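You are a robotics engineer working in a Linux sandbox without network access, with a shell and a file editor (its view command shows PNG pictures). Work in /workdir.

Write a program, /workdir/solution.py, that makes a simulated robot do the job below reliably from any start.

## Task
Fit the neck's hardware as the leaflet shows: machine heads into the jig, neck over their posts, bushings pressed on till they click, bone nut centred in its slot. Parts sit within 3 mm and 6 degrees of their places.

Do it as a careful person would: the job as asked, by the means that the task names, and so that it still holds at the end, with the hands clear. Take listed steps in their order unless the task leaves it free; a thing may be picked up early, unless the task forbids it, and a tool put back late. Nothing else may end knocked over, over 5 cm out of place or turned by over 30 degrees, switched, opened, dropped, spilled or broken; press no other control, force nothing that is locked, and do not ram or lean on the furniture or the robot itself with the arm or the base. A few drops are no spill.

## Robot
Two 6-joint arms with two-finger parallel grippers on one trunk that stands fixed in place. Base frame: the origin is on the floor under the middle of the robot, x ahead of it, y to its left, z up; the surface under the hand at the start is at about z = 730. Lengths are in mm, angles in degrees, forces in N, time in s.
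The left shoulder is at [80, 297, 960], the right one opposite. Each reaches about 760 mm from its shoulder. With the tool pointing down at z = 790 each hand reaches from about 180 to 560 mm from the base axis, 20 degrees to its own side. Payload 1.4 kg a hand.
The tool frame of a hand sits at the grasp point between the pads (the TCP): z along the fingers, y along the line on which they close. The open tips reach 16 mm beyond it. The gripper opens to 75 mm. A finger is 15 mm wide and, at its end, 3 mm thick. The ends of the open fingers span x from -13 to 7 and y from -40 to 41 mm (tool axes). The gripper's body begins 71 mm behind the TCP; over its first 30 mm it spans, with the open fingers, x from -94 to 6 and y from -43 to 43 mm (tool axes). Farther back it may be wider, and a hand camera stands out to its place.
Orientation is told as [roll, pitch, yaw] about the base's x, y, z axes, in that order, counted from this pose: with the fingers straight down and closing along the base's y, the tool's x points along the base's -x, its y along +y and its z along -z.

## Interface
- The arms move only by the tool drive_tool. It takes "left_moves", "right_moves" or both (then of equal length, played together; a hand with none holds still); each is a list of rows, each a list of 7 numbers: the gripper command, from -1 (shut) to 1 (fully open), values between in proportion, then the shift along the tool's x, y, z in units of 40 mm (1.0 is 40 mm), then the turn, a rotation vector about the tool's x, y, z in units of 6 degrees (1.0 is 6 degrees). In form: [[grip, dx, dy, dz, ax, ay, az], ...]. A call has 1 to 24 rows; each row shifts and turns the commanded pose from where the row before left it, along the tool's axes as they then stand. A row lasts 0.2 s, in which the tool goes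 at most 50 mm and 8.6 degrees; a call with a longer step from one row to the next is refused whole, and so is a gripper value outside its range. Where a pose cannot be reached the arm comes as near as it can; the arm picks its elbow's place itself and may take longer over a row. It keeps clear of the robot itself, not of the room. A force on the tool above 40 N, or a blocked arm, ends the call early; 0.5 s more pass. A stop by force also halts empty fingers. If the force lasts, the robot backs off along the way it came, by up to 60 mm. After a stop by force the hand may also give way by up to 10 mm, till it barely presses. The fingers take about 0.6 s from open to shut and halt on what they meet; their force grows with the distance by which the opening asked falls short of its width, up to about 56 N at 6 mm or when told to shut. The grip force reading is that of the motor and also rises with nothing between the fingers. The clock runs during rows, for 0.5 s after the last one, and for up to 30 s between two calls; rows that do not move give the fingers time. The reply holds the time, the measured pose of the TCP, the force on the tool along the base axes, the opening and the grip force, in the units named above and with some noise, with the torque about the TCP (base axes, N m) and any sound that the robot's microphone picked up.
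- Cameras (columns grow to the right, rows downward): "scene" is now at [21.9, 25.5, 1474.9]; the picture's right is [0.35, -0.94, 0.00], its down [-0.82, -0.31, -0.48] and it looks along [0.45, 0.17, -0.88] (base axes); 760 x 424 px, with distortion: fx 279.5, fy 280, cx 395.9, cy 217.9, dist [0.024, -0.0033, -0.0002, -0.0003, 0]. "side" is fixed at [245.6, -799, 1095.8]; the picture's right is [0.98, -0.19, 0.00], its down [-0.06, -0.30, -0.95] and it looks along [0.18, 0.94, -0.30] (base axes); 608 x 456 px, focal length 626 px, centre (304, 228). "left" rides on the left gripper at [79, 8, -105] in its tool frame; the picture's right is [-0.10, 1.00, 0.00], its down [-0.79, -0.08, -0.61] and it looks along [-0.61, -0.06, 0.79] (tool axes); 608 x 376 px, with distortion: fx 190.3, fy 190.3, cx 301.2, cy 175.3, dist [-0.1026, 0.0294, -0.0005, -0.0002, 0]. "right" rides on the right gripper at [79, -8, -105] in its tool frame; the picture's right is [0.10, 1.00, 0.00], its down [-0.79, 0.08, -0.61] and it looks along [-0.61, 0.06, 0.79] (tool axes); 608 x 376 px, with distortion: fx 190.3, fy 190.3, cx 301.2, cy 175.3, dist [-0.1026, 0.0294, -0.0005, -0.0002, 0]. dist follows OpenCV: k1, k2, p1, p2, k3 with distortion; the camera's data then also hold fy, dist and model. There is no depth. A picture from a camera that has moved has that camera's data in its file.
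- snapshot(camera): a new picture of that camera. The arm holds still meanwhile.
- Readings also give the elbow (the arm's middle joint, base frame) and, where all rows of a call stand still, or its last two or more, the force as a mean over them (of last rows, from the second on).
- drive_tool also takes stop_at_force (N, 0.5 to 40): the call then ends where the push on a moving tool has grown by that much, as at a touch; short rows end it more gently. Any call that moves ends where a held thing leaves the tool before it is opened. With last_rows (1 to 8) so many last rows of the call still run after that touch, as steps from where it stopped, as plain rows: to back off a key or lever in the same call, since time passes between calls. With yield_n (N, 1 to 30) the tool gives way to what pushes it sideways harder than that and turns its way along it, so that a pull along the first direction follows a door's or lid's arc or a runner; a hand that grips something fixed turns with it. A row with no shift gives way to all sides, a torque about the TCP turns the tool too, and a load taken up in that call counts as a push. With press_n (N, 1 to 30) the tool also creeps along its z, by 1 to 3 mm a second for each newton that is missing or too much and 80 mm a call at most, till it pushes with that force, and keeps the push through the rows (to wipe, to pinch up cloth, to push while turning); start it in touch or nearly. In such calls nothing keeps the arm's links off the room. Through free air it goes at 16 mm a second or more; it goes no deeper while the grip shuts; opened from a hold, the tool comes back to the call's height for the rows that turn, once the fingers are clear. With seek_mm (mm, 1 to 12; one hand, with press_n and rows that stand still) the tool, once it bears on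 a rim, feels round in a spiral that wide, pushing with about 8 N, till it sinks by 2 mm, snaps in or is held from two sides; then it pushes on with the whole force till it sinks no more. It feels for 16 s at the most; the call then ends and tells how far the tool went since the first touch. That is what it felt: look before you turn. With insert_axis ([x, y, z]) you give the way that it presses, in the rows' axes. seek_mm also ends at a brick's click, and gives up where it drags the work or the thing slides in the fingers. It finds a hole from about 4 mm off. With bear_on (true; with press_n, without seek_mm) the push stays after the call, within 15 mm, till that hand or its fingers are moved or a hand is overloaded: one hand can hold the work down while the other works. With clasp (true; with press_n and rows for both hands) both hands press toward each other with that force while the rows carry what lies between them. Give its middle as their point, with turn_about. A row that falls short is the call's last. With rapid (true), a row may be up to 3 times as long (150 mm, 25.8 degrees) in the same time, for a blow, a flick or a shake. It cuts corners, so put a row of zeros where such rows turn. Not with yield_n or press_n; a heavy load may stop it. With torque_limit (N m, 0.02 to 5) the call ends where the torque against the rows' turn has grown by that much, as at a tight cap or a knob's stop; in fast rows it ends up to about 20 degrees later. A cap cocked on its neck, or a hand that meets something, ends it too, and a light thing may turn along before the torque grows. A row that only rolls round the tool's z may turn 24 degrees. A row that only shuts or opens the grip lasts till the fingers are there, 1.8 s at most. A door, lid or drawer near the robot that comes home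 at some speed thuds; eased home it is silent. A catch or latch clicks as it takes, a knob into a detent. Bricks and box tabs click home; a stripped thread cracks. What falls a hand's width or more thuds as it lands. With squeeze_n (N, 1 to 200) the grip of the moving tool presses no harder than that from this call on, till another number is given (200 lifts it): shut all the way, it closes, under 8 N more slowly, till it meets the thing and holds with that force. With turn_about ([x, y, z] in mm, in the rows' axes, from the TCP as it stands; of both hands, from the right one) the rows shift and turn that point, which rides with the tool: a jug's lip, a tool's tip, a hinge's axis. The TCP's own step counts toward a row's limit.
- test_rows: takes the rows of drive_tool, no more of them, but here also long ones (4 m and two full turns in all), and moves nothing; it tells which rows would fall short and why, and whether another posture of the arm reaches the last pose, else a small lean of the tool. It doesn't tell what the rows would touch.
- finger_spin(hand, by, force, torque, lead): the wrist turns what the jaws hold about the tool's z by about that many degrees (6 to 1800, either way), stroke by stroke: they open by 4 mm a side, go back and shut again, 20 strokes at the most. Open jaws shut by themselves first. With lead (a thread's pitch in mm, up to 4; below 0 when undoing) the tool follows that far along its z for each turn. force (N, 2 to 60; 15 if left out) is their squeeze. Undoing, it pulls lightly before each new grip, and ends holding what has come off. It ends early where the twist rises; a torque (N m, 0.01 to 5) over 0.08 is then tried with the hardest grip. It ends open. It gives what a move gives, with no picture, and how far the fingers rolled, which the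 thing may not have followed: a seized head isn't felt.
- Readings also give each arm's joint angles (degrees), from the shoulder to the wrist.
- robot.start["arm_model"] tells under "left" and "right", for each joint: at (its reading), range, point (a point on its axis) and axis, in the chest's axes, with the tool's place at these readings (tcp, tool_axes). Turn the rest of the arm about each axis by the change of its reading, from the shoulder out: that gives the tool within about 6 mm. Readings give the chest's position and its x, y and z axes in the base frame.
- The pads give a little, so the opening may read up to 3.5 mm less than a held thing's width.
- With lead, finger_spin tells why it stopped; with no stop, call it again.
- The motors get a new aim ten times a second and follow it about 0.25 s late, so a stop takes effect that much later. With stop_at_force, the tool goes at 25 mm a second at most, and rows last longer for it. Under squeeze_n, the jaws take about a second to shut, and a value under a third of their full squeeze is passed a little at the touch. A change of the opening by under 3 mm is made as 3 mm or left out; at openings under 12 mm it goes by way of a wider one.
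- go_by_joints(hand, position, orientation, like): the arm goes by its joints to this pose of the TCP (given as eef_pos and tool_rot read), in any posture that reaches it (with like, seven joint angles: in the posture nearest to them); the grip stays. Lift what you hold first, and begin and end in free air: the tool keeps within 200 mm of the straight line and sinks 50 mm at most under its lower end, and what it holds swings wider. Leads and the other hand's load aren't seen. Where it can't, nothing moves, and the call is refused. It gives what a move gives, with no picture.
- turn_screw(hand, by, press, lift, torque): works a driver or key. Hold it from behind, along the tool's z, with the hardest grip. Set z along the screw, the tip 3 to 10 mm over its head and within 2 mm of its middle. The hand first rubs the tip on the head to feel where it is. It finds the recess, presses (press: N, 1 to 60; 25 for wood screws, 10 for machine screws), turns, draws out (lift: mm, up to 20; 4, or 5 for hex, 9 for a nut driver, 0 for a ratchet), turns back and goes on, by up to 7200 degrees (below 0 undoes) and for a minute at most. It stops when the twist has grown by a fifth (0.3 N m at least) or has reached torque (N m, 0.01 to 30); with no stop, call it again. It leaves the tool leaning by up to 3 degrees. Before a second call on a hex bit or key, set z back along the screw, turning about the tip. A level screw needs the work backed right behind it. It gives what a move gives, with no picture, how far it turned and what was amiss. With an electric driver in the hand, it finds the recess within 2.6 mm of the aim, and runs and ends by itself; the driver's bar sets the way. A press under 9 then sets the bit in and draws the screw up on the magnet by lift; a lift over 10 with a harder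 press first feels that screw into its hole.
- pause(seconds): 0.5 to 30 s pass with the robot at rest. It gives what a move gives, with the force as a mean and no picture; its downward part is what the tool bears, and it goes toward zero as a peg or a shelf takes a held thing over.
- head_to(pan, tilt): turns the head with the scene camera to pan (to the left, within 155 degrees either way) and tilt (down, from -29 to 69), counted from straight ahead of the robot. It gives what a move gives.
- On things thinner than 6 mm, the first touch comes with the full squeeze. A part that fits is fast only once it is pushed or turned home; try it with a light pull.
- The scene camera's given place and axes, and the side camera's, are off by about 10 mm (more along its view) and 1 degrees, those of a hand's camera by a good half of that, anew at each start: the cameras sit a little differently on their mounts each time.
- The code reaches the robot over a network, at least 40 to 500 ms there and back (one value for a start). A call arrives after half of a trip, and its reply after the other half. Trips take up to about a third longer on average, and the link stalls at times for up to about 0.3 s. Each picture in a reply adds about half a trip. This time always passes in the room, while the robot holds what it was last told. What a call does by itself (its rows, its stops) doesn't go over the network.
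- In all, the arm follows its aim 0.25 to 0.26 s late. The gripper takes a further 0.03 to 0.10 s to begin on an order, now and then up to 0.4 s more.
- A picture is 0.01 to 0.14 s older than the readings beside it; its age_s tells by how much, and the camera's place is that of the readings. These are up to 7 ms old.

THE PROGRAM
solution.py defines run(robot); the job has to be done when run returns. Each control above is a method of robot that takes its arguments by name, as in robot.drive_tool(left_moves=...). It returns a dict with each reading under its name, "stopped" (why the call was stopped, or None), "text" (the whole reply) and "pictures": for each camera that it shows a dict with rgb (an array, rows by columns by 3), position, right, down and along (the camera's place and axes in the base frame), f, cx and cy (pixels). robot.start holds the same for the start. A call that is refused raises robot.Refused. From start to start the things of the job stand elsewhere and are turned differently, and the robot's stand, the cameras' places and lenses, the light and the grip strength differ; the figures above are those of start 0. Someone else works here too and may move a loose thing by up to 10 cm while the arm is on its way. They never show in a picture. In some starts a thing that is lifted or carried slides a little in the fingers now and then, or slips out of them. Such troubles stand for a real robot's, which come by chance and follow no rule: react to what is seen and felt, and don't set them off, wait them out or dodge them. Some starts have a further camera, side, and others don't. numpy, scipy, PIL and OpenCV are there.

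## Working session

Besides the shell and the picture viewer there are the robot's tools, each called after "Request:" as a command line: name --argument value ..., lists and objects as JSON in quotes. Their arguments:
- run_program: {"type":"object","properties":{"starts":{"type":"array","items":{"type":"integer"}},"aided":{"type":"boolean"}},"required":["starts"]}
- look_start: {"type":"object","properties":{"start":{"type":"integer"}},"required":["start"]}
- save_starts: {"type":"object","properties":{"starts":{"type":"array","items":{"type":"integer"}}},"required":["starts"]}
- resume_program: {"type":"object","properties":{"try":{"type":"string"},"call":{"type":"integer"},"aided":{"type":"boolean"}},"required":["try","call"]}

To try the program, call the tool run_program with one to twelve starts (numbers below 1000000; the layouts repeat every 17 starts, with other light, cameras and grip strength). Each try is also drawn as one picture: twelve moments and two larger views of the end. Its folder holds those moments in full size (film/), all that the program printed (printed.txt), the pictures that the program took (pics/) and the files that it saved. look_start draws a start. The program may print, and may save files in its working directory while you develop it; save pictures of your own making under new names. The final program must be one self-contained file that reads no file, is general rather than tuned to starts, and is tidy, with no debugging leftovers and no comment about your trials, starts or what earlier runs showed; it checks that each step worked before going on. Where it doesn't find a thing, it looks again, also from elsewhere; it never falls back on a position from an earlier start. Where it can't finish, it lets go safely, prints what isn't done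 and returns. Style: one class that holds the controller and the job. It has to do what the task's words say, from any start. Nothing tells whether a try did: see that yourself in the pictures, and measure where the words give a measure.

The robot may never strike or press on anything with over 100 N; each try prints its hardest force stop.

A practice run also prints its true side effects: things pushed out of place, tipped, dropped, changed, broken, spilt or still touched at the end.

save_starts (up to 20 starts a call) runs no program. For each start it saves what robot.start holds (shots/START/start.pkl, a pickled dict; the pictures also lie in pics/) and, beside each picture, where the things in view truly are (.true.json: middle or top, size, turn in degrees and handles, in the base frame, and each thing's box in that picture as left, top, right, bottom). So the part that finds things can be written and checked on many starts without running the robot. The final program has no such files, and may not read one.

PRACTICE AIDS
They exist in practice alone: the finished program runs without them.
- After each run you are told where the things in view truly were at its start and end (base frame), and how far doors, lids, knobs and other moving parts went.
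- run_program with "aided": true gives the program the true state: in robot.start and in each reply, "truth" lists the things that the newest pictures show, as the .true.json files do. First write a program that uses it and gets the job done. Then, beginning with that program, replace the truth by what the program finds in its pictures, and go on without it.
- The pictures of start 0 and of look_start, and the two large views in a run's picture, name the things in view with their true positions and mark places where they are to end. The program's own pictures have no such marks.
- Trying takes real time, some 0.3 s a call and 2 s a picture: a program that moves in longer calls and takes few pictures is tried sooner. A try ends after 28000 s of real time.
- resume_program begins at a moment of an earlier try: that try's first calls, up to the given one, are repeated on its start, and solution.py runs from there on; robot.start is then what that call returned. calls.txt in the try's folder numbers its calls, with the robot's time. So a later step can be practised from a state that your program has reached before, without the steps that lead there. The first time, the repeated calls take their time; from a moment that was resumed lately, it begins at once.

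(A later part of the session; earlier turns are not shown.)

Request:
run_program --starts '[46,47,48,49,50,51,52,53,54,55,58,59]' --aided true

```text
start 46: the program ran to its end; ended at 857 s after 495 calls; force stops 1, the hardest at 40 N; side effects: none; picture: runs/028_start46/film.png
truly, at the start (base frame, mm): maple guitar neck middle [276.0, 247.0, 765.0], turned -90.0 degrees; treble machine head middle [370.0, 177.0, 757.0], turned -86.0 degrees; treble machine head middle [370.0, 126.0, 757.0], turned -95.0 degrees; treble machine head middle [401.0, 35.0, 757.0], turned -144.0 degrees; bass machine head middle [388.0, -39.0, 757.0], turned -123.0 degrees; bass machine head middle [381.0, -141.0, 752.0], turned -176.0 degrees; bass machine head middle [285.0, -96.0, 757.0], turned -90.0 degrees; bone string nut middle [373.0, 370.0, 752.0], turned -90.0 degrees; brass bushing middle [352.0, 312.0, 752.0], turned 90.0 degrees; brass bushing middle [352.0, 272.0, 752.0], turned 90.0 degrees; brass bushing middle [352.0, 232.0, 752.0], turned 90.0 degrees; brass bushing middle [394.0, 312.0, 752.0], turned 90.0 degrees; brass bushing middle [394.0, 272.0, 752.0], turned 90.0 degrees; brass bushing middle [394.0, 232.0, 752.0], turned 90.0 degrees; green job board middle [394.0, 250.0, 741.0], turned -90.0 degrees; headstock jig middle [490.0, 256.0, 758.0], turned -90.0 degrees
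truly, at the end (base frame, mm): maple guitar neck middle [490.0, 246.0, 777.0], turned -90.0 degrees; treble machine head middle [453.0, 41.0, 772.0], turned -91.0 degrees; treble machine head middle [454.0, 4.0, 772.0], turned -90.0 degrees; treble machine head middle [454.0, -33.0, 772.0], turned -90.0 degrees; bass machine head middle [527.0, 4.0, 772.0], turned -90.0 degrees; bass machine head middle [527.0, -33.0, 772.0], turned -90.0 degrees; bass machine head middle [527.0, 41.0, 772.0], turned -89.0 degrees; bone string nut middle [491.0, 98.0, 789.0], turned -90.0 degrees; brass bushing middle [469.0, 6.0, 778.0], turned 60.0 degrees; brass bushing middle [469.0, 43.0, 778.0], turned 59.0 degrees; brass bushing middle [511.0, -31.0, 778.0], turned 84.0 degrees; brass bushing middle [469.0, -31.0, 778.0], turned 44.0 degrees; brass bushing middle [511.0, 6.0, 778.0], turned 54.0 degrees; brass bushing middle [511.0, 43.0, 778.0], turned 82.0 degrees; green job board middle [394.0, 250.0, 741.0], turned -90.0 degrees; yellow power plug middle [493.0, -299.0, 736.0], turned 92.0 degrees

start 47: the program ran to its end; ended at 1254 s after 608 calls; force stops 0; side effects: none; picture: runs/028_start47/film.png
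truly, at the start (base frame, mm): maple guitar neck middle [376.0, 97.0, 765.0], turned -90.0 degrees; treble machine head middle [470.0, 27.0, 757.0], turned -86.0 degrees; treble machine head middle [470.0, -24.0, 757.0], turned -95.0 degrees; treble machine head middle [470.0, -79.0, 757.0], turned -88.0 degrees; bass machine head middle [470.0, -130.0, 757.0], turned -86.0 degrees; bass machine head middle [473.0, -196.0, 757.0], turned -128.0 degrees; bass machine head middle [394.0, -270.0, 757.0], turned 144.0 degrees; bone string nut middle [473.0, 220.0, 752.0], turned -90.0 degrees; brass bushing middle [452.0, 162.0, 752.0], turned 90.0 degrees; brass bushing middle [452.0, 122.0, 752.0], turned 90.0 degrees; brass bushing middle [452.0, 82.0, 752.0], turned 90.0 degrees; brass bushing middle [494.0, 162.0, 752.0], turned 90.0 degrees; brass bushing middle [494.0, 122.0, 752.0], turned 90.0 degrees; brass bushing middle [494.0, 82.0, 752.0], turned 90.0 degrees; green job board middle [494.0, 100.0, 741.0], turned -90.0 degrees; headstock jig middle [590.0, 106.0, 758.0], turned -90.0 degrees
truly, at the end (base frame, mm): maple guitar neck middle [591.0, 97.0, 777.0], turned -90.0 degrees; treble machine head middle [554.0, -145.0, 772.0], turned -90.0 degrees; treble machine head middle [554.0, -182.0, 772.0], turned -90.0 degrees; treble machine head middle [554.0, -108.0, 772.0], turned -90.0 degrees; bass machine head middle [628.0, -108.0, 772.0], turned -90.0 degrees; bass machine head middle [628.0, -145.0, 772.0], turned -89.0 degrees; bass machine head middle [628.0, -182.0, 772.0], turned -90.0 degrees; bone string nut middle [590.0, -51.0, 789.0], turned -90.0 degrees; brass bushing middle [570.0, -180.0, 778.0], turned 34.0 degrees; brass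 bushing middle [570.0, -106.0, 778.0], turned 60.0 degrees; brass bushing middle [612.0, -143.0, 778.0], turned 61.0 degrees; brass bushing middle [570.0, -143.0, 778.0], turned 46.0 degrees; brass bushing middle [612.0, -180.0, 778.0], turned 60.0 degrees; brass bushing middle [612.0, -106.0, 778.0], turned 55.0 degrees; yellow power plug middle [593.0, -449.0, 736.0], turned 92.0 degrees; white power plug middle [632.0, -414.0, 736.0], turned 91.0 degrees

start 48: the program ran to its end; ended at 1046 s after 569 calls; force stops 0; side effects: none; picture: runs/028_start48/film.png
truly, at the start (base frame, mm): maple guitar neck middle [376.0, 97.0, 765.0], turned -90.0 degrees; treble machine head middle [470.0, 27.0, 757.0], turned -86.0 degrees; treble machine head middle [470.0, -24.0, 757.0], turned -95.0 degrees; treble machine head middle [470.0, -79.0, 757.0], turned -88.0 degrees; bass machine head middle [470.0, -130.0, 757.0], turned -86.0 degrees; bass machine head middle [474.0, -226.0, 757.0], turned -95.0 degrees; bass machine head middle [382.0, -285.0, 753.0], turned 150.0 degrees; bone string nut middle [473.0, 220.0, 752.0], turned -90.0 degrees; brass bushing middle [452.0, 162.0, 752.0], turned 90.0 degrees; brass bushing middle [452.0, 122.0, 752.0], turned 90.0 degrees; brass bushing middle [452.0, 82.0, 752.0], turned 90.0 degrees; brass bushing middle [494.0, 162.0, 752.0], turned 90.0 degrees; brass bushing middle [494.0, 122.0, 752.0], turned 90.0 degrees; brass bushing middle [494.0, 82.0, 752.0], turned 90.0 degrees; green job board middle [494.0, 100.0, 741.0], turned -90.0 degrees; headstock jig middle [590.0, 106.0, 758.0], turned -90.0 degrees
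truly, at the end (base frame, mm): maple guitar neck middle [577.0, 96.0, 777.0], turned -92.0 degrees; treble machine head middle [530.0, -182.0, 772.0], turned -92.0 degrees; treble machine head middle [533.0, -108.0, 772.0], turned -92.0 degrees; treble machine head middle [532.0, -145.0, 772.0], turned -92.0 degrees; bass machine head middle [605.0, -147.0, 772.0], turned -92.0 degrees; bass machine head middle [607.0, -110.0, 772.0], turned -92.0 degrees; bass machine head middle [604.0, -184.0, 772.0], turned -92.0 degrees; bone string nut middle [574.0, -52.0, 789.0], turned -91.0 degrees; brass bushing middle [549.0, -106.0, 778.0], turned 53.0 degrees; brass bushing middle [548.0, -143.0, 778.0], turned 58.0 degrees; brass bushing middle [590.0, -145.0, 778.0], turned 59.0 degrees; brass bushing middle [547.0, -180.0, 778.0], turned 37.0 degrees; brass bushing middle [591.0, -108.0, 778.0], turned 60.0 degrees; brass bushing middle [589.0, -181.0, 778.0], turned 57.0 degrees; yellow power plug middle [593.0, -449.0, 736.0], turned 92.0 degrees; white power plug middle [632.0, -414.0, 736.0], turned 91.0 degrees
truly, parts that move: mailer right inner wall turns from 90 (shut) to 0 (open) degrees: -0 at the start, -0 to -0 on the way, -0 at the end

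start 49: the program ran to its end; ended at 1184 s after 596 calls; force stops 0; side effects: none; picture: runs/028_start49/film.png
truly, at the start (base frame, mm): maple guitar neck middle [426.0, 247.0, 765.0], turned -90.0 degrees; treble machine head middle [520.0, 177.0, 757.0], turned -86.0 degrees; treble machine head middle [520.0, 126.0, 757.0], turned -95.0 degrees; treble machine head middle [520.0, 71.0, 757.0], turned -88.0 degrees; bass machine head middle [520.0, 20.0, 757.0], turned -86.0 degrees; bass machine head middle [537.0, -75.0, 757.0], turned -84.0 degrees; bass machine head middle [440.0, -115.0, 757.0], turned -131.0 degrees; bone string nut middle [523.0, 370.0, 752.0], turned -90.0 degrees; brass bushing middle [502.0, 312.0, 752.0], turned 90.0 degrees; brass bushing middle [502.0, 272.0, 752.0], turned 90.0 degrees; brass bushing middle [502.0, 232.0, 752.0], turned 90.0 degrees; brass bushing middle [544.0, 312.0, 752.0], turned 90.0 degrees; brass bushing middle [544.0, 272.0, 752.0], turned 90.0 degrees; brass bushing middle [544.0, 232.0, 752.0], turned 90.0 degrees; green job board middle [544.0, 250.0, 741.0], turned -90.0 degrees; headstock jig middle [640.0, 256.0, 758.0], turned -90.0 degrees
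truly, at the end (base frame, mm): maple guitar neck middle [614.0, 246.0, 777.0], turned -95.0 degrees; treble machine head middle [558.0, 8.0, 772.0], turned -94.0 degrees; treble machine head middle [561.0, 45.0, 772.0], turned -94.0 degrees; treble machine head middle [555.0, -29.0, 772.0], turned -94.0 degrees; bass machine head middle [629.0, -35.0, 772.0], turned -94.0 degrees; bass machine head middle [635.0, 39.0, 772.0], turned -94.0 degrees; bass machine head middle [632.0, 2.0, 772.0], turned -94.0 degrees; bone string nut middle [602.0, 99.0, 789.0], turned -95.0 degrees; brass bushing middle [574.0, 9.0, 778.0], turned 55.0 degrees; brass bushing middle [577.0, 46.0, 778.0], turned 71.0 degrees; brass bushing middle [619.0, 42.0, 778.0], turned 92.0 degrees; brass bushing middle [571.0, -28.0, 778.0], turned 62.0 degrees; brass bushing middle [613.0, -31.0, 778.0], turned 40.0 degrees; brass bushing middle [616.0, 5.0, 778.0], turned 56.0 degrees; green job board middle [544.0, 250.0, 741.0], turned -90.0 degrees; headstock jig middle [613.0, 255.0, 758.0], turned -94.0 degrees
truly, parts that move: mailer right front ear turns from 90 (shut) to 0 (open) degrees: -0 at the start, -0 to -0 on the way, -0 at the end

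start 50: the program ran to its end; ended at 892 s after 500 calls; force stops 0; side effects: none; picture: runs/028_start50/film.png
truly, at the start (base frame, mm): maple guitar neck middle [376.0, 47.0, 765.0], turned -90.0 degrees; treble machine head middle [470.0, -23.0, 757.0], turned -86.0 degrees; treble machine head middle [470.0, -74.0, 757.0], turned -95.0 degrees; treble machine head middle [458.0, -272.0, 757.0], turned -97.0 degrees; bass machine head middle [470.0, -180.0, 757.0], turned -86.0 degrees; bass machine head middle [366.0, -321.0, 757.0], turned 134.0 degrees; bass machine head middle [467.0, -329.0, 752.0], turned 3.0 degrees; bone string nut middle [473.0, 170.0, 752.0], turned -90.0 degrees; brass bushing middle [452.0, 112.0, 752.0], turned 90.0 degrees; brass bushing middle [452.0, 72.0, 752.0], turned 90.0 degrees; brass bushing middle [452.0, 32.0, 752.0], turned 90.0 degrees; brass bushing middle [494.0, 112.0, 752.0], turned 90.0 degrees; brass bushing middle [494.0, 72.0, 752.0], turned 90.0 degrees; brass bushing middle [494.0, 32.0, 752.0], turned 90.0 degrees; green job board middle [494.0, 50.0, 741.0], turned -90.0 degrees; headstock jig middle [590.0, 56.0, 758.0], turned -90.0 degrees
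truly, at the end (base frame, mm): maple guitar neck middle [590.0, 47.0, 777.0], turned -90.0 degrees; treble machine head middle [554.0, -158.0, 772.0], turned -90.0 degrees; treble machine head middle [554.0, -195.0, 772.0], turned -90.0 degrees; treble machine head middle [554.0, -232.0, 772.0], turned -90.0 degrees; bass machine head middle [628.0, -158.0, 772.0], turned -90.0 degrees; bass machine head middle [628.0, -232.0, 772.0], turned -90.0 degrees; bass machine head middle [628.0, -195.0, 772.0], turned -90.0 degrees; bone string nut middle [592.0, -101.0, 789.0], turned -90.0 degrees; brass bushing middle [570.0, -230.0, 778.0], turned 60.0 degrees; brass bushing middle [570.0, -156.0, 778.0], turned 60.0 degrees; brass bushing middle [612.0, -156.0, 778.0], turned 61.0 degrees; brass bushing middle [570.0, -193.0, 778.0], turned 61.0 degrees; brass bushing middle [612.0, -193.0, 778.0], turned 61.0 degrees; brass bushing middle [612.0, -230.0, 778.0], turned 61.0 degrees; yellow power plug middle [593.0, -499.0, 736.0], turned 92.0 degrees; white power plug middle [632.0, -464.0, 736.0], turned 91.0 degrees

start 51: the program ran to its end; ended at 1035 s after 511 calls; force stops 0; side effects: none; picture: runs/028_start51/film.png
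truly, at the start (base frame, mm): maple guitar neck middle [276.0, 147.0, 765.0], turned -90.0 degrees; treble machine head middle [370.0, 77.0, 757.0], turned -86.0 degrees; treble machine head middle [370.0, 26.0, 757.0], turned -95.0 degrees; treble machine head middle [302.0, -215.0, 757.0], turned -4.0 degrees; bass machine head middle [370.0, -80.0, 757.0], turned -86.0 degrees; bass machine head middle [363.0, -249.0, 750.0], turned 171.0 degrees; bass machine head middle [370.0, -187.0, 757.0], turned -88.0 degrees; bone string nut middle [373.0, 270.0, 752.0], turned -90.0 degrees; brass bushing middle [352.0, 212.0, 752.0], turned 90.0 degrees; brass bushing middle [352.0, 172.0, 752.0], turned 90.0 degrees; brass bushing middle [352.0, 132.0, 752.0], turned 90.0 degrees; brass bushing middle [394.0, 212.0, 752.0], turned 90.0 degrees; brass bushing middle [394.0, 172.0, 752.0], turned 90.0 degrees; brass bushing middle [394.0, 132.0, 752.0], turned 90.0 degrees; green job board middle [394.0, 150.0, 741.0], turned -90.0 degrees; headstock jig middle [490.0, 156.0, 758.0], turned -90.0 degrees
truly, at the end (base frame, mm): maple guitar neck middle [491.0, 147.0, 777.0], turned -90.0 degrees; treble machine head middle [454.0, -59.0, 772.0], turned -90.0 degrees; treble machine head middle [454.0, -96.0, 772.0], turned -90.0 degrees; treble machine head middle [454.0, -133.0, 772.0], turned -90.0 degrees; bass machine head middle [528.0, -95.0, 772.0], turned -90.0 degrees; bass machine head middle [528.0, -133.0, 772.0], turned -90.0 degrees; bass machine head middle [528.0, -59.0, 772.0], turned -90.0 degrees; bone string nut middle [491.0, -1.0, 789.0], turned -90.0 degrees; brass bushing middle [470.0, -93.0, 778.0], turned 65.0 degrees; brass bushing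 middle [470.0, -130.0, 778.0], turned 41.0 degrees; brass bushing middle [512.0, -130.0, 778.0], turned 41.0 degrees; brass bushing middle [470.0, -56.0, 778.0], turned 63.0 degrees; brass bushing middle [512.0, -93.0, 778.0], turned 53.0 degrees; brass bushing middle [512.0, -56.0, 778.0], turned 57.0 degrees; yellow power plug middle [493.0, -399.0, 736.0], turned 92.0 degrees; white power plug middle [532.0, -364.0, 736.0], turned 91.0 degrees

start 52: the program ran to its end; ended at 1278 s after 583 calls; force stops 0; side effects: none; picture: runs/028_start52/film.png
truly, at the start (base frame, mm): maple guitar neck middle [376.0, 147.0, 765.0], turned -90.0 degrees; treble machine head middle [487.0, 79.0, 757.0], turned -60.0 degrees; treble machine head middle [470.0, 26.0, 757.0], turned -95.0 degrees; treble machine head middle [470.0, -29.0, 757.0], turned -88.0 degrees; bass machine head middle [470.0, -80.0, 757.0], turned -86.0 degrees; bass machine head middle [470.0, -136.0, 757.0], turned -95.0 degrees; bass machine head middle [388.0, -233.0, 753.0], turned 150.0 degrees; bone string nut middle [473.0, 270.0, 752.0], turned -90.0 degrees; brass bushing middle [452.0, 212.0, 752.0], turned 90.0 degrees; brass bushing middle [452.0, 172.0, 752.0], turned 90.0 degrees; brass bushing middle [452.0, 132.0, 752.0], turned 90.0 degrees; brass bushing middle [494.0, 212.0, 752.0], turned 90.0 degrees; brass bushing middle [494.0, 172.0, 752.0], turned 90.0 degrees; brass bushing middle [494.0, 132.0, 752.0], turned 90.0 degrees; green job board middle [494.0, 150.0, 741.0], turned -90.0 degrees; yellow power plug middle [593.0, -399.0, 736.0], turned 92.0 degrees
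truly, at the end (base frame, mm): maple guitar neck middle [572.0, 143.0, 777.0], turned -93.0 degrees; treble machine head middle [521.0, -134.0, 772.0], turned -92.0 degrees; treble machine head middle [524.0, -60.0, 772.0], turned -93.0 degrees; treble machine head middle [522.0, -97.0, 772.0], turned -93.0 degrees; bass machine head middle [596.0, -101.0, 772.0], turned -93.0 degrees; bass machine head middle [598.0, -64.0, 772.0], turned -93.0 degrees; bass machine head middle [595.0, -137.0, 772.0], turned -92.0 degrees; bone string nut middle [565.0, -5.0, 789.0], turned -93.0 degrees; brass bushing middle [537.0, -132.0, 778.0], turned 35.0 degrees; brass bushing middle [539.0, -95.0, 778.0], turned 48.0 degrees; brass bushing middle [581.0, -97.0, 778.0], turned 73.0 degrees; brass bushing middle [541.0, -58.0, 778.0], turned 89.0 degrees; brass bushing middle [579.0, -134.0, 778.0], turned 32.0 degrees; brass bushing middle [583.0, -61.0, 778.0], turned 81.0 degrees; yellow power plug middle [593.0, -399.0, 736.0], turned 92.0 degrees; white power plug middle [632.0, -364.0, 736.0], turned 91.0 degrees

start 53: the program ran to its end; ended at 1162 s after 569 calls; force stops 0; side effects: none; picture: runs/028_start53/film.png
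truly, at the start (base frame, mm): maple guitar neck middle [376.0, 147.0, 765.0], turned -90.0 degrees; treble machine head middle [470.0, 77.0, 757.0], turned -86.0 degrees; treble machine head middle [470.0, 26.0, 757.0], turned -95.0 degrees; treble machine head middle [470.0, -29.0, 757.0], turned -88.0 degrees; bass machine head middle [470.0, -80.0, 757.0], turned -86.0 degrees; bass machine head middle [476.0, -171.0, 757.0], turned -81.0 degrees; bass machine head middle [380.0, -220.0, 757.0], turned 105.0 degrees; bone string nut middle [473.0, 270.0, 752.0], turned -90.0 degrees; brass bushing middle [452.0, 212.0, 752.0], turned 90.0 degrees; brass bushing middle [452.0, 172.0, 752.0], turned 90.0 degrees; brass bushing middle [452.0, 132.0, 752.0], turned 90.0 degrees; brass bushing middle [494.0, 212.0, 752.0], turned 90.0 degrees; brass bushing middle [494.0, 172.0, 752.0], turned 90.0 degrees; brass bushing middle [494.0, 132.0, 752.0], turned 90.0 degrees; green job board middle [494.0, 150.0, 741.0], turned -90.0 degrees; headstock jig middle [590.0, 156.0, 758.0], turned -90.0 degrees
truly, at the end (base frame, mm): maple guitar neck middle [581.0, 146.0, 777.0], turned -92.0 degrees; treble machine head middle [538.0, -58.0, 772.0], turned -91.0 degrees; treble machine head middle [536.0, -132.0, 772.0], turned -91.0 degrees; treble machine head middle [537.0, -95.0, 772.0], turned -92.0 degrees; bass machine head middle [612.0, -60.0, 772.0], turned -91.0 degrees; bass machine head middle [611.0, -97.0, 772.0], turned -92.0 degrees; bass machine head middle [610.0, -134.0, 772.0], turned -91.0 degrees; bone string nut middle [578.0, -1.0, 789.0], turned -91.0 degrees; brass bushing middle [553.0, -93.0, 778.0], turned 60.0 degrees; brass bushing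 middle [552.0, -130.0, 778.0], turned 35.0 degrees; brass bushing middle [594.0, -131.0, 778.0], turned 59.0 degrees; brass bushing middle [554.0, -56.0, 778.0], turned 55.0 degrees; brass bushing middle [595.0, -94.0, 778.0], turned 63.0 degrees; brass bushing middle [596.0, -57.0, 778.0], turned 74.0 degrees; yellow power plug middle [593.0, -399.0, 736.0], turned 92.0 degrees; white power plug middle [632.0, -364.0, 736.0], turned 91.0 degrees
truly, parts that move: mailer right inner wall turns from 90 (shut) to 0 (open) degrees: -0 at the start, -0 to -0 on the way, -0 at the end; mailer right front ear turns from 90 (shut) to 0 (open) degrees: -0 at the start, -0 to -0 on the way, -0 at the end

start 54: the program ran to its end; ended at 1061 s after 582 calls; force stops 0; side effects: none; picture: runs/028_start54/film.png
truly, at the start (base frame, mm): maple guitar neck middle [376.0, 197.0, 765.0], turned -90.0 degrees; treble machine head middle [470.0, 127.0, 757.0], turned -86.0 degrees; treble machine head middle [470.0, 76.0, 757.0], turned -95.0 degrees; treble machine head middle [489.0, -23.0, 757.0], turned 128.0 degrees; bass machine head middle [397.0, -162.0, 757.0], turned -9.0 degrees; bass machine head middle [482.0, -107.0, 757.0], turned 173.0 degrees; bass machine head middle [458.0, -187.0, 748.0], turned -86.0 degrees; bone string nut middle [473.0, 320.0, 752.0], turned -90.0 degrees; brass bushing middle [452.0, 262.0, 752.0], turned 90.0 degrees; brass bushing middle [452.0, 222.0, 752.0], turned 90.0 degrees; brass bushing middle [452.0, 182.0, 752.0], turned 90.0 degrees; brass bushing middle [494.0, 262.0, 752.0], turned 90.0 degrees; brass bushing middle [494.0, 222.0, 752.0], turned 90.0 degrees; brass bushing middle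 [494.0, 182.0, 752.0], turned 90.0 degrees; green job board middle [494.0, 200.0, 741.0], turned -90.0 degrees; headstock jig middle [590.0, 206.0, 758.0], turned -90.0 degrees
truly, at the end (base frame, mm): maple guitar neck middle [565.0, 192.0, 777.0], turned -94.0 degrees; treble machine head middle [511.0, -47.0, 772.0], turned -93.0 degrees; treble machine head middle [514.0, -10.0, 772.0], turned -94.0 degrees; treble machine head middle [509.0, -85.0, 772.0], turned -93.0 degrees; bass machine head middle [583.0, -89.0, 772.0], turned -94.0 degrees; bass machine head middle [585.0, -52.0, 772.0], turned -93.0 degrees; bass machine head middle [588.0, -15.0, 772.0], turned -94.0 degrees; bone string nut middle [555.0, 44.0, 789.0], turned -94.0 degrees; brass bushing middle [530.0, -9.0, 778.0], turned 56.0 degrees; brass bushing middle [528.0, -46.0, 778.0], turned 74.0 degrees; brass bushing middle [570.0, -49.0, 778.0], turned 50.0 degrees; brass bushing middle [525.0, -83.0, 778.0], turned 27.0 degrees; brass bushing middle [567.0, -86.0, 778.0], turned 47.0 degrees; brass bushing middle [572.0, -12.0, 778.0], turned 76.0 degrees; yellow power plug middle [593.0, -349.0, 736.0], turned 92.0 degrees; green job board middle [494.0, 200.0, 741.0], turned -90.0 degrees
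truly, parts that move: mailer right inner wall turns from 90 (shut) to 0 (open) degrees: -0 at the start, -0 to -0 on the way, -0 at the end

start 55: the program ran to its end; ended at 1240 s after 588 calls; force stops 0; side effects: none; picture: runs/028_start55/film.png
truly, at the start (base frame, mm): maple guitar neck middle [376.0, 147.0, 765.0], turned -90.0 degrees; treble machine head middle [470.0, 77.0, 757.0], turned -86.0 degrees; treble machine head middle [470.0, 26.0, 757.0], turned -95.0 degrees; treble machine head middle [470.0, -29.0, 757.0], turned -88.0 degrees; bass machine head middle [470.0, -80.0, 757.0], turned -86.0 degrees; bass machine head middle [393.0, -227.0, 754.0], turned 45.0 degrees; bass machine head middle [481.0, -233.0, 752.0], turned 41.0 degrees; bone string nut middle [473.0, 270.0, 752.0], turned -90.0 degrees; brass bushing middle [452.0, 212.0, 752.0], turned 90.0 degrees; brass bushing middle [452.0, 172.0, 752.0], turned 90.0 degrees; brass bushing middle [452.0, 132.0, 752.0], turned 90.0 degrees; brass bushing middle [494.0, 212.0, 752.0], turned 90.0 degrees; brass bushing middle [494.0, 172.0, 752.0], turned 90.0 degrees; brass bushing middle [494.0, 132.0, 752.0], turned 90.0 degrees; green job board middle [494.0, 150.0, 741.0], turned -90.0 degrees; headstock jig middle [590.0, 156.0, 758.0], turned -90.0 degrees
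truly, at the end (base frame, mm): maple guitar neck middle [580.0, 145.0, 777.0], turned -92.0 degrees; treble machine head middle [535.0, -133.0, 772.0], turned -91.0 degrees; treble machine head middle [536.0, -96.0, 772.0], turned -91.0 degrees; treble machine head middle [537.0, -59.0, 772.0], turned -91.0 degrees; bass machine head middle [611.0, -61.0, 772.0], turned -92.0 degrees; bass machine head middle [609.0, -135.0, 772.0], turned -91.0 degrees; bass machine head middle [610.0, -98.0, 772.0], turned -92.0 degrees; bone string nut middle [579.0, -3.0, 789.0], turned -91.0 degrees; brass bushing middle [552.0, -131.0, 778.0], turned 36.0 degrees; brass bushing middle [554.0, -57.0, 778.0], turned 62.0 degrees; brass bushing middle [594.0, -132.0, 778.0], turned 59.0 degrees; brass bushing middle [553.0, -94.0, 778.0], turned 48.0 degrees; brass bushing middle [595.0, -95.0, 778.0], turned 66.0 degrees; brass bushing middle [596.0, -58.0, 778.0], turned 75.0 degrees; yellow power plug middle [593.0, -399.0, 736.0], turned 92.0 degrees; white power plug middle [632.0, -364.0, 736.0], turned 91.0 degrees
truly, parts that move: mailer right front ear turns from 90 (shut) to 0 (open) degrees: -0 at the start, -0 to -0 on the way, -0 at the end

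start 58: the program ran to its end; ended at 1459 s after 758 calls; force stops 0; side effects: none; picture: runs/028_start58/film.png
truly, at the start (base frame, mm): maple guitar neck middle [426.0, 197.0, 765.0], turned -90.0 degrees; treble machine head middle [498.0, 133.0, 757.0], turned 166.0 degrees; treble machine head middle [520.0, 76.0, 757.0], turned -95.0 degrees; treble machine head middle [537.0, 17.0, 757.0], turned -80.0 degrees; bass machine head middle [520.0, -30.0, 757.0], turned -86.0 degrees; bass machine head middle [447.0, -193.0, 748.0], turned -116.0 degrees; bass machine head middle [520.0, -137.0, 757.0], turned -88.0 degrees; bone string nut middle [523.0, 320.0, 752.0], turned -90.0 degrees; brass bushing middle [502.0, 262.0, 752.0], turned 90.0 degrees; brass bushing middle [502.0, 222.0, 752.0], turned 90.0 degrees; brass bushing middle [502.0, 182.0, 752.0], turned 90.0 degrees; brass bushing middle [544.0, 262.0, 752.0], turned 90.0 degrees; brass bushing middle [544.0, 222.0, 752.0], turned 90.0 degrees; brass bushing middle [544.0, 182.0, 752.0], turned 90.0 degrees; green job board middle [544.0, 200.0, 741.0], turned -90.0 degrees; headstock jig middle [640.0, 206.0, 758.0], turned -90.0 degrees
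truly, at the end (base frame, mm): maple guitar neck middle [616.0, 193.0, 777.0], turned -94.0 degrees; treble machine head middle [561.0, -84.0, 772.0], turned -92.0 degrees; treble machine head middle [565.0, -10.0, 772.0], turned -93.0 degrees; treble machine head middle [563.0, -47.0, 772.0], turned -93.0 degrees; bass machine head middle [635.0, -88.0, 772.0], turned -93.0 degrees; bass machine head middle [637.0, -51.0, 772.0], turned -93.0 degrees; bass machine head middle [639.0, -15.0, 772.0], turned -93.0 degrees; bone string nut middle [609.0, 45.0, 789.0], turned -94.0 degrees; brass bushing middle [579.0, -45.0, 778.0], turned 51.0 degrees; brass bushing middle [582.0, -8.0, 778.0], turned 80.0 degrees; brass bushing middle [621.0, -48.0, 778.0], turned 51.0 degrees; brass bushing middle [577.0, -82.0, 778.0], turned 48.0 degrees; brass bushing middle [618.0, -85.0, 778.0], turned 51.0 degrees; brass bushing middle [623.0, -11.0, 778.0], turned 81.0 degrees; green job board middle [544.0, 200.0, 741.0], turned -90.0 degrees; yellow power plug middle [643.0, -349.0, 736.0], turned 92.0 degrees

start 59: the program ran to its end; ended at 1139 s after 616 calls; force stops 0; side effects: none; picture: runs/028_start59/film.png
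truly, at the start (base frame, mm): maple guitar neck middle [426.0, 247.0, 765.0], turned -90.0 degrees; treble machine head middle [507.0, 181.0, 757.0], turned 125.0 degrees; treble machine head middle [520.0, 126.0, 757.0], turned -95.0 degrees; treble machine head middle [547.0, 58.0, 757.0], turned -134.0 degrees; bass machine head middle [435.0, -141.0, 752.0], turned -145.0 degrees; bass machine head middle [505.0, -41.0, 757.0], turned -29.0 degrees; bass machine head middle [502.0, -115.0, 757.0], turned -134.0 degrees; bone string nut middle [523.0, 370.0, 752.0], turned -90.0 degrees; green job board middle [544.0, 250.0, 741.0], turned -90.0 degrees; headstock jig middle [640.0, 256.0, 758.0], turned -90.0 degrees; mailer left front ear middle [444.0, 358.0, 525.0], turned to -0.0 degrees (shut 90.0, open 0.0)
truly, at the end (base frame, mm): maple guitar neck middle [615.0, 247.0, 777.0], turned -94.0 degrees; treble machine head middle [557.0, -29.0, 772.0], turned -94.0 degrees; treble machine head middle [562.0, 45.0, 772.0], turned -94.0 degrees; treble machine head middle [559.0, 8.0, 772.0], turned -94.0 degrees; bass machine head middle [633.0, 3.0, 772.0], turned -94.0 degrees; bass machine head middle [630.0, -34.0, 772.0], turned -94.0 degrees; bass machine head middle [636.0, 39.0, 772.0], turned -94.0 degrees; bone string nut middle [604.0, 99.0, 789.0], turned -95.0 degrees; brass bushing middle [575.0, 9.0, 778.0], turned 56.0 degrees; brass bushing middle [578.0, 46.0, 778.0], turned 77.0 degrees; brass bushing middle [620.0, 43.0, 778.0], turned 73.0 degrees; brass bushing middle [573.0, -28.0, 778.0], turned 55.0 degrees; brass bushing middle [615.0, -31.0, 778.0], turned 35.0 degrees; brass bushing middle [617.0, 6.0, 778.0], turned 55.0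 degrees; green job board middle [544.0, 250.0, 741.0], turned -90.0 degrees; headstock jig middle [614.0, 256.0, 758.0], turned -94.0 degrees
truly, parts that move: mailer left front ear turns from 90 (shut) to 0 (open) degrees: -0 at the start, -0 to -0 on the way, -0 at the end; mailer right front ear turns from 90 (shut) to 0 (open) degrees: -0 at the start, -0 to -0 on the way, -0 at the end; mailer front wall turns from 90 (shut) to 0 (open) degrees: 0 at the start, 0 to 0 on the way, 0 at the end; mailer left inner wall turns from 90 (shut) to 0 (open) degrees: -0 at the start, -0 to -0 on the way, -0 at the end
```

```bash
cd /workdir; ls; ls runs | tail -30; wc -l src/*; cat mk.py
```

```text
base.py
core.py
crop.py
dev
dump.py
fing.py
finger.pkl
fit1.py
fit2.py
g.pkl
geo.py
hv.pkl
kin.py
mk.py
mk.sh
mont.py
old
ortho.py
pics
plot.py
poses.pkl
poses2.pkl
rep.py
runs
shots
solution.py
src
src_026
src_old
start0
t.py
t2.py
tab.py
v
vis.py
026_start27
026_start28
026_start29
026_start31
026_start32
026_start33
027_start34
027_start35
027_start36
027_start37
027_start38
027_start39
027_start40
027_start41
027_start42
027_start43
027_start44
027_start45
028_start46
028_start47
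028_start48
028_start49
028_start50
028_start51
028_start52
028_start53
028_start54
028_start55
028_start58
028_start59
  102 src/a_geom.py
  208 src/b_shapes.py
  176 src/c_image.py
   56 src/c_kinds.py
  276 src/d_state.py
  248 src/e_motion.py
  167 src/f_find.py
   94 src/g_plan.py
  338 src/h_job.py
 1665 total
import sys,glob
def source(dev):
    s=''.join(open(f).read() for f in sorted(glob.glob('/workdir/src/*.py')))
    if dev:
        a='        result.lesson = sense'
        s=s.replace(a,"        result.surprise = np.sqrt(found[:count] @ stiff[:count, :count] @ found[:count]);result.pixels, result.hits = pixels, hits\n"+a)
        s+='\n\n'+open('/workdir/dev/dbg.py').read()
    return s
if __name__=='__main__':
    open('/workdir/solution.py','w').write(source(True)+'\n'+open(sys.argv[1]).read() if len(sys.argv)>1 else source(False))
    open('/workdir/core.py','w').write(source(False))
```

```bash
cd /workdir; grep -E "TROUBLE|GAVE UP|CRASH|FINISHED|!!" runs/028_*/log.txt | cut -c1-220
```

```text
runs/028_start46/log.txt:   !! None ['heard: snap']
runs/028_start46/log.txt:   !! None ['heard: snap']
runs/028_start46/log.txt:   !! stopped in row 6 (left hand): the force on the tool passed its limit at 40 N (the readings are from after the stop); the commanded pose is now the measured one ['heard: snap', 'stopped in r
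runs/028_start46/log.txt:   !! None ['heard: snap']
runs/028_start46/log.txt:   !! None ['heard: snap']
runs/028_start46/log.txt:   !! None ['heard: snap']
runs/028_start46/log.txt:FINISHED
runs/028_start47/log.txt:TROUBLE a machine head is not where it was call 165 view 39
runs/028_start47/log.txt:   !! None ['heard: snap']
runs/028_start47/log.txt:   !! None ['heard: snap']
runs/028_start47/log.txt:   !! None ['heard: snap']
runs/028_start47/log.txt:   !! None ['heard: snap']
runs/028_start47/log.txt:   !! None ['heard: snap']
runs/028_start47/log.txt:   !! None ['heard: snap']
runs/028_start47/log.txt:FINISHED
runs/028_start48/log.txt:   !! None ['heard: snap']
runs/028_start48/log.txt:   !! None ['heard: snap']
runs/028_start48/log.txt:   !! None ['heard: snap']
runs/028_start48/log.txt:   !! None ['heard: snap']
runs/028_start48/log.txt:   !! None ['heard: snap']
runs/028_start48/log.txt:   !! None ['heard: snap']
runs/028_start48/log.txt:FINISHED
runs/028_start49/log.txt:   !! stopped in row 7 (left hand): the arm was blocked (hand on something outside); the commanded pose is now the measured one ['heard: snap', 'stopped in row 7 (left hand): the arm was blocked 
runs/028_start49/log.txt:   !! None ['heard: snap']
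runs/028_start49/log.txt:   !! None ['heard: snap']
runs/028_start49/log.txt:   !! None ['heard: snap']
runs/028_start49/log.txt:   !! None ['heard: snap']
runs/028_start49/log.txt:   !! None ['heard: snap']
runs/028_start49/log.txt:FINISHED
runs/028_start50/log.txt:TROUBLE a machine head is not where it was call 24 view 7
runs/028_start50/log.txt:   !! None ['heard: snap']
runs/028_start50/log.txt:   !! None ['heard: snap']
runs/028_start50/log.txt:   !! None ['heard: snap']
runs/028_start50/log.txt:   !! None ['heard: snap']
runs/028_start50/log.txt:   !! None ['heard: snap']
runs/028_start50/log.txt:   !! None ['heard: snap']
runs/028_start50/log.txt:FINISHED
runs/028_start51/log.txt:   !! None ['heard: snap']
runs/028_start51/log.txt:   !! None ['heard: snap']
runs/028_start51/log.txt:   !! None ['heard: snap']
runs/028_start51/log.txt:   !! None ['heard: snap']
runs/028_start51/log.txt:   !! None ['heard: snap']
runs/028_start51/log.txt:   !! None ['heard: snap']
runs/028_start51/log.txt:FINISHED
runs/028_start52/log.txt:   !! stopped in row 7 (right hand): the arm was blocked (hand on something outside); the commanded pose is now the measured one ['heard: snap', 'stopped in row 7 (right hand): the arm was blocke
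runs/028_start52/log.txt:   !! stopped in row 7 (right hand): the arm was blocked (hand on something outside); the commanded pose is now the measured one ['heard: snap', 'stopped in row 7 (right hand): the arm was blocke
runs/028_start52/log.txt:   !! None ['heard: snap']
runs/028_start52/log.txt:   !! None ['heard: snap']
runs/028_start52/log.txt:   !! None ['heard: snap']
runs/028_start52/log.txt:   !! None ['heard: snap']
runs/028_start52/log.txt:FINISHED
runs/028_start53/log.txt:TROUBLE a machine head is not where it was call 41 view 10
runs/028_start53/log.txt:   !! None ['heard: snap']
runs/028_start53/log.txt:   !! None ['heard: snap']
runs/028_start53/log.txt:   !! None ['heard: snap']
runs/028_start53/log.txt:   !! None ['heard: snap']
runs/028_start53/log.txt:   !! None ['heard: snap']
runs/028_start53/log.txt:   !! None ['heard: snap']
runs/028_start53/log.txt:FINISHED
runs/028_start54/log.txt:   !! None ['heard: snap']
runs/028_start54/log.txt:   !! None ['heard: snap']
runs/028_start54/log.txt:   !! None ['heard: snap']
runs/028_start54/log.txt:   !! None ['heard: snap']
runs/028_start54/log.txt:   !! None ['heard: snap']
runs/028_start54/log.txt:   !! None ['heard: snap']
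runs/028_start54/log.txt:FINISHED
runs/028_start55/log.txt:TROUBLE a machine head is not where it was call 84 view 22
runs/028_start55/log.txt:   !! stopped in row 8 (left hand): the held thing left the tool; the commanded pose is now the measured one ['stopped in row 8 (left hand): the held thing left the tool; the commanded pose is no
runs/028_start55/log.txt:TROUBLE the left arm was stopped: None call 238 view 60
runs/028_start55/log.txt:   !! None ['heard: snap']
runs/028_start55/log.txt:   !! None ['heard: snap']
runs/028_start55/log.txt:   !! None ['heard: snap']
runs/028_start55/log.txt:   !! None ['heard: snap']
runs/028_start55/log.txt:   !! None ['heard: snap']
runs/028_start55/log.txt:   !! None ['heard: snap']
runs/028_start55/log.txt:FINISHED
runs/028_start58/log.txt:   !! None ['heard: snap']
runs/028_start58/log.txt:   !! None ['heard: snap']
runs/028_start58/log.txt:   !! None ['heard: snap']
runs/028_start58/log.txt:   !! None ['heard: snap']
runs/028_start58/log.txt:   !! None ['heard: snap']
runs/028_start58/log.txt:   !! None ['heard: snap']
runs/028_start58/log.txt:FINISHED
runs/028_start59/log.txt:   !! stopped in row 7 (left hand): the arm was blocked (hand on something outside); the commanded pose is now the measured one ['heard: snap', 'stopped in row 7 (left hand): the arm was blocked 
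runs/028_start59/log.txt:   !! None ['heard: snap']
runs/028_start59/log.txt:   !! None ['heard: snap']
runs/028_start59/log.txt:   !! None ['heard: snap']
runs/028_start59/log.txt:   !! None ['heard: snap']
runs/028_start59/log.txt:   !! None ['heard: snap']
runs/028_start59/log.txt:FINISHED
```

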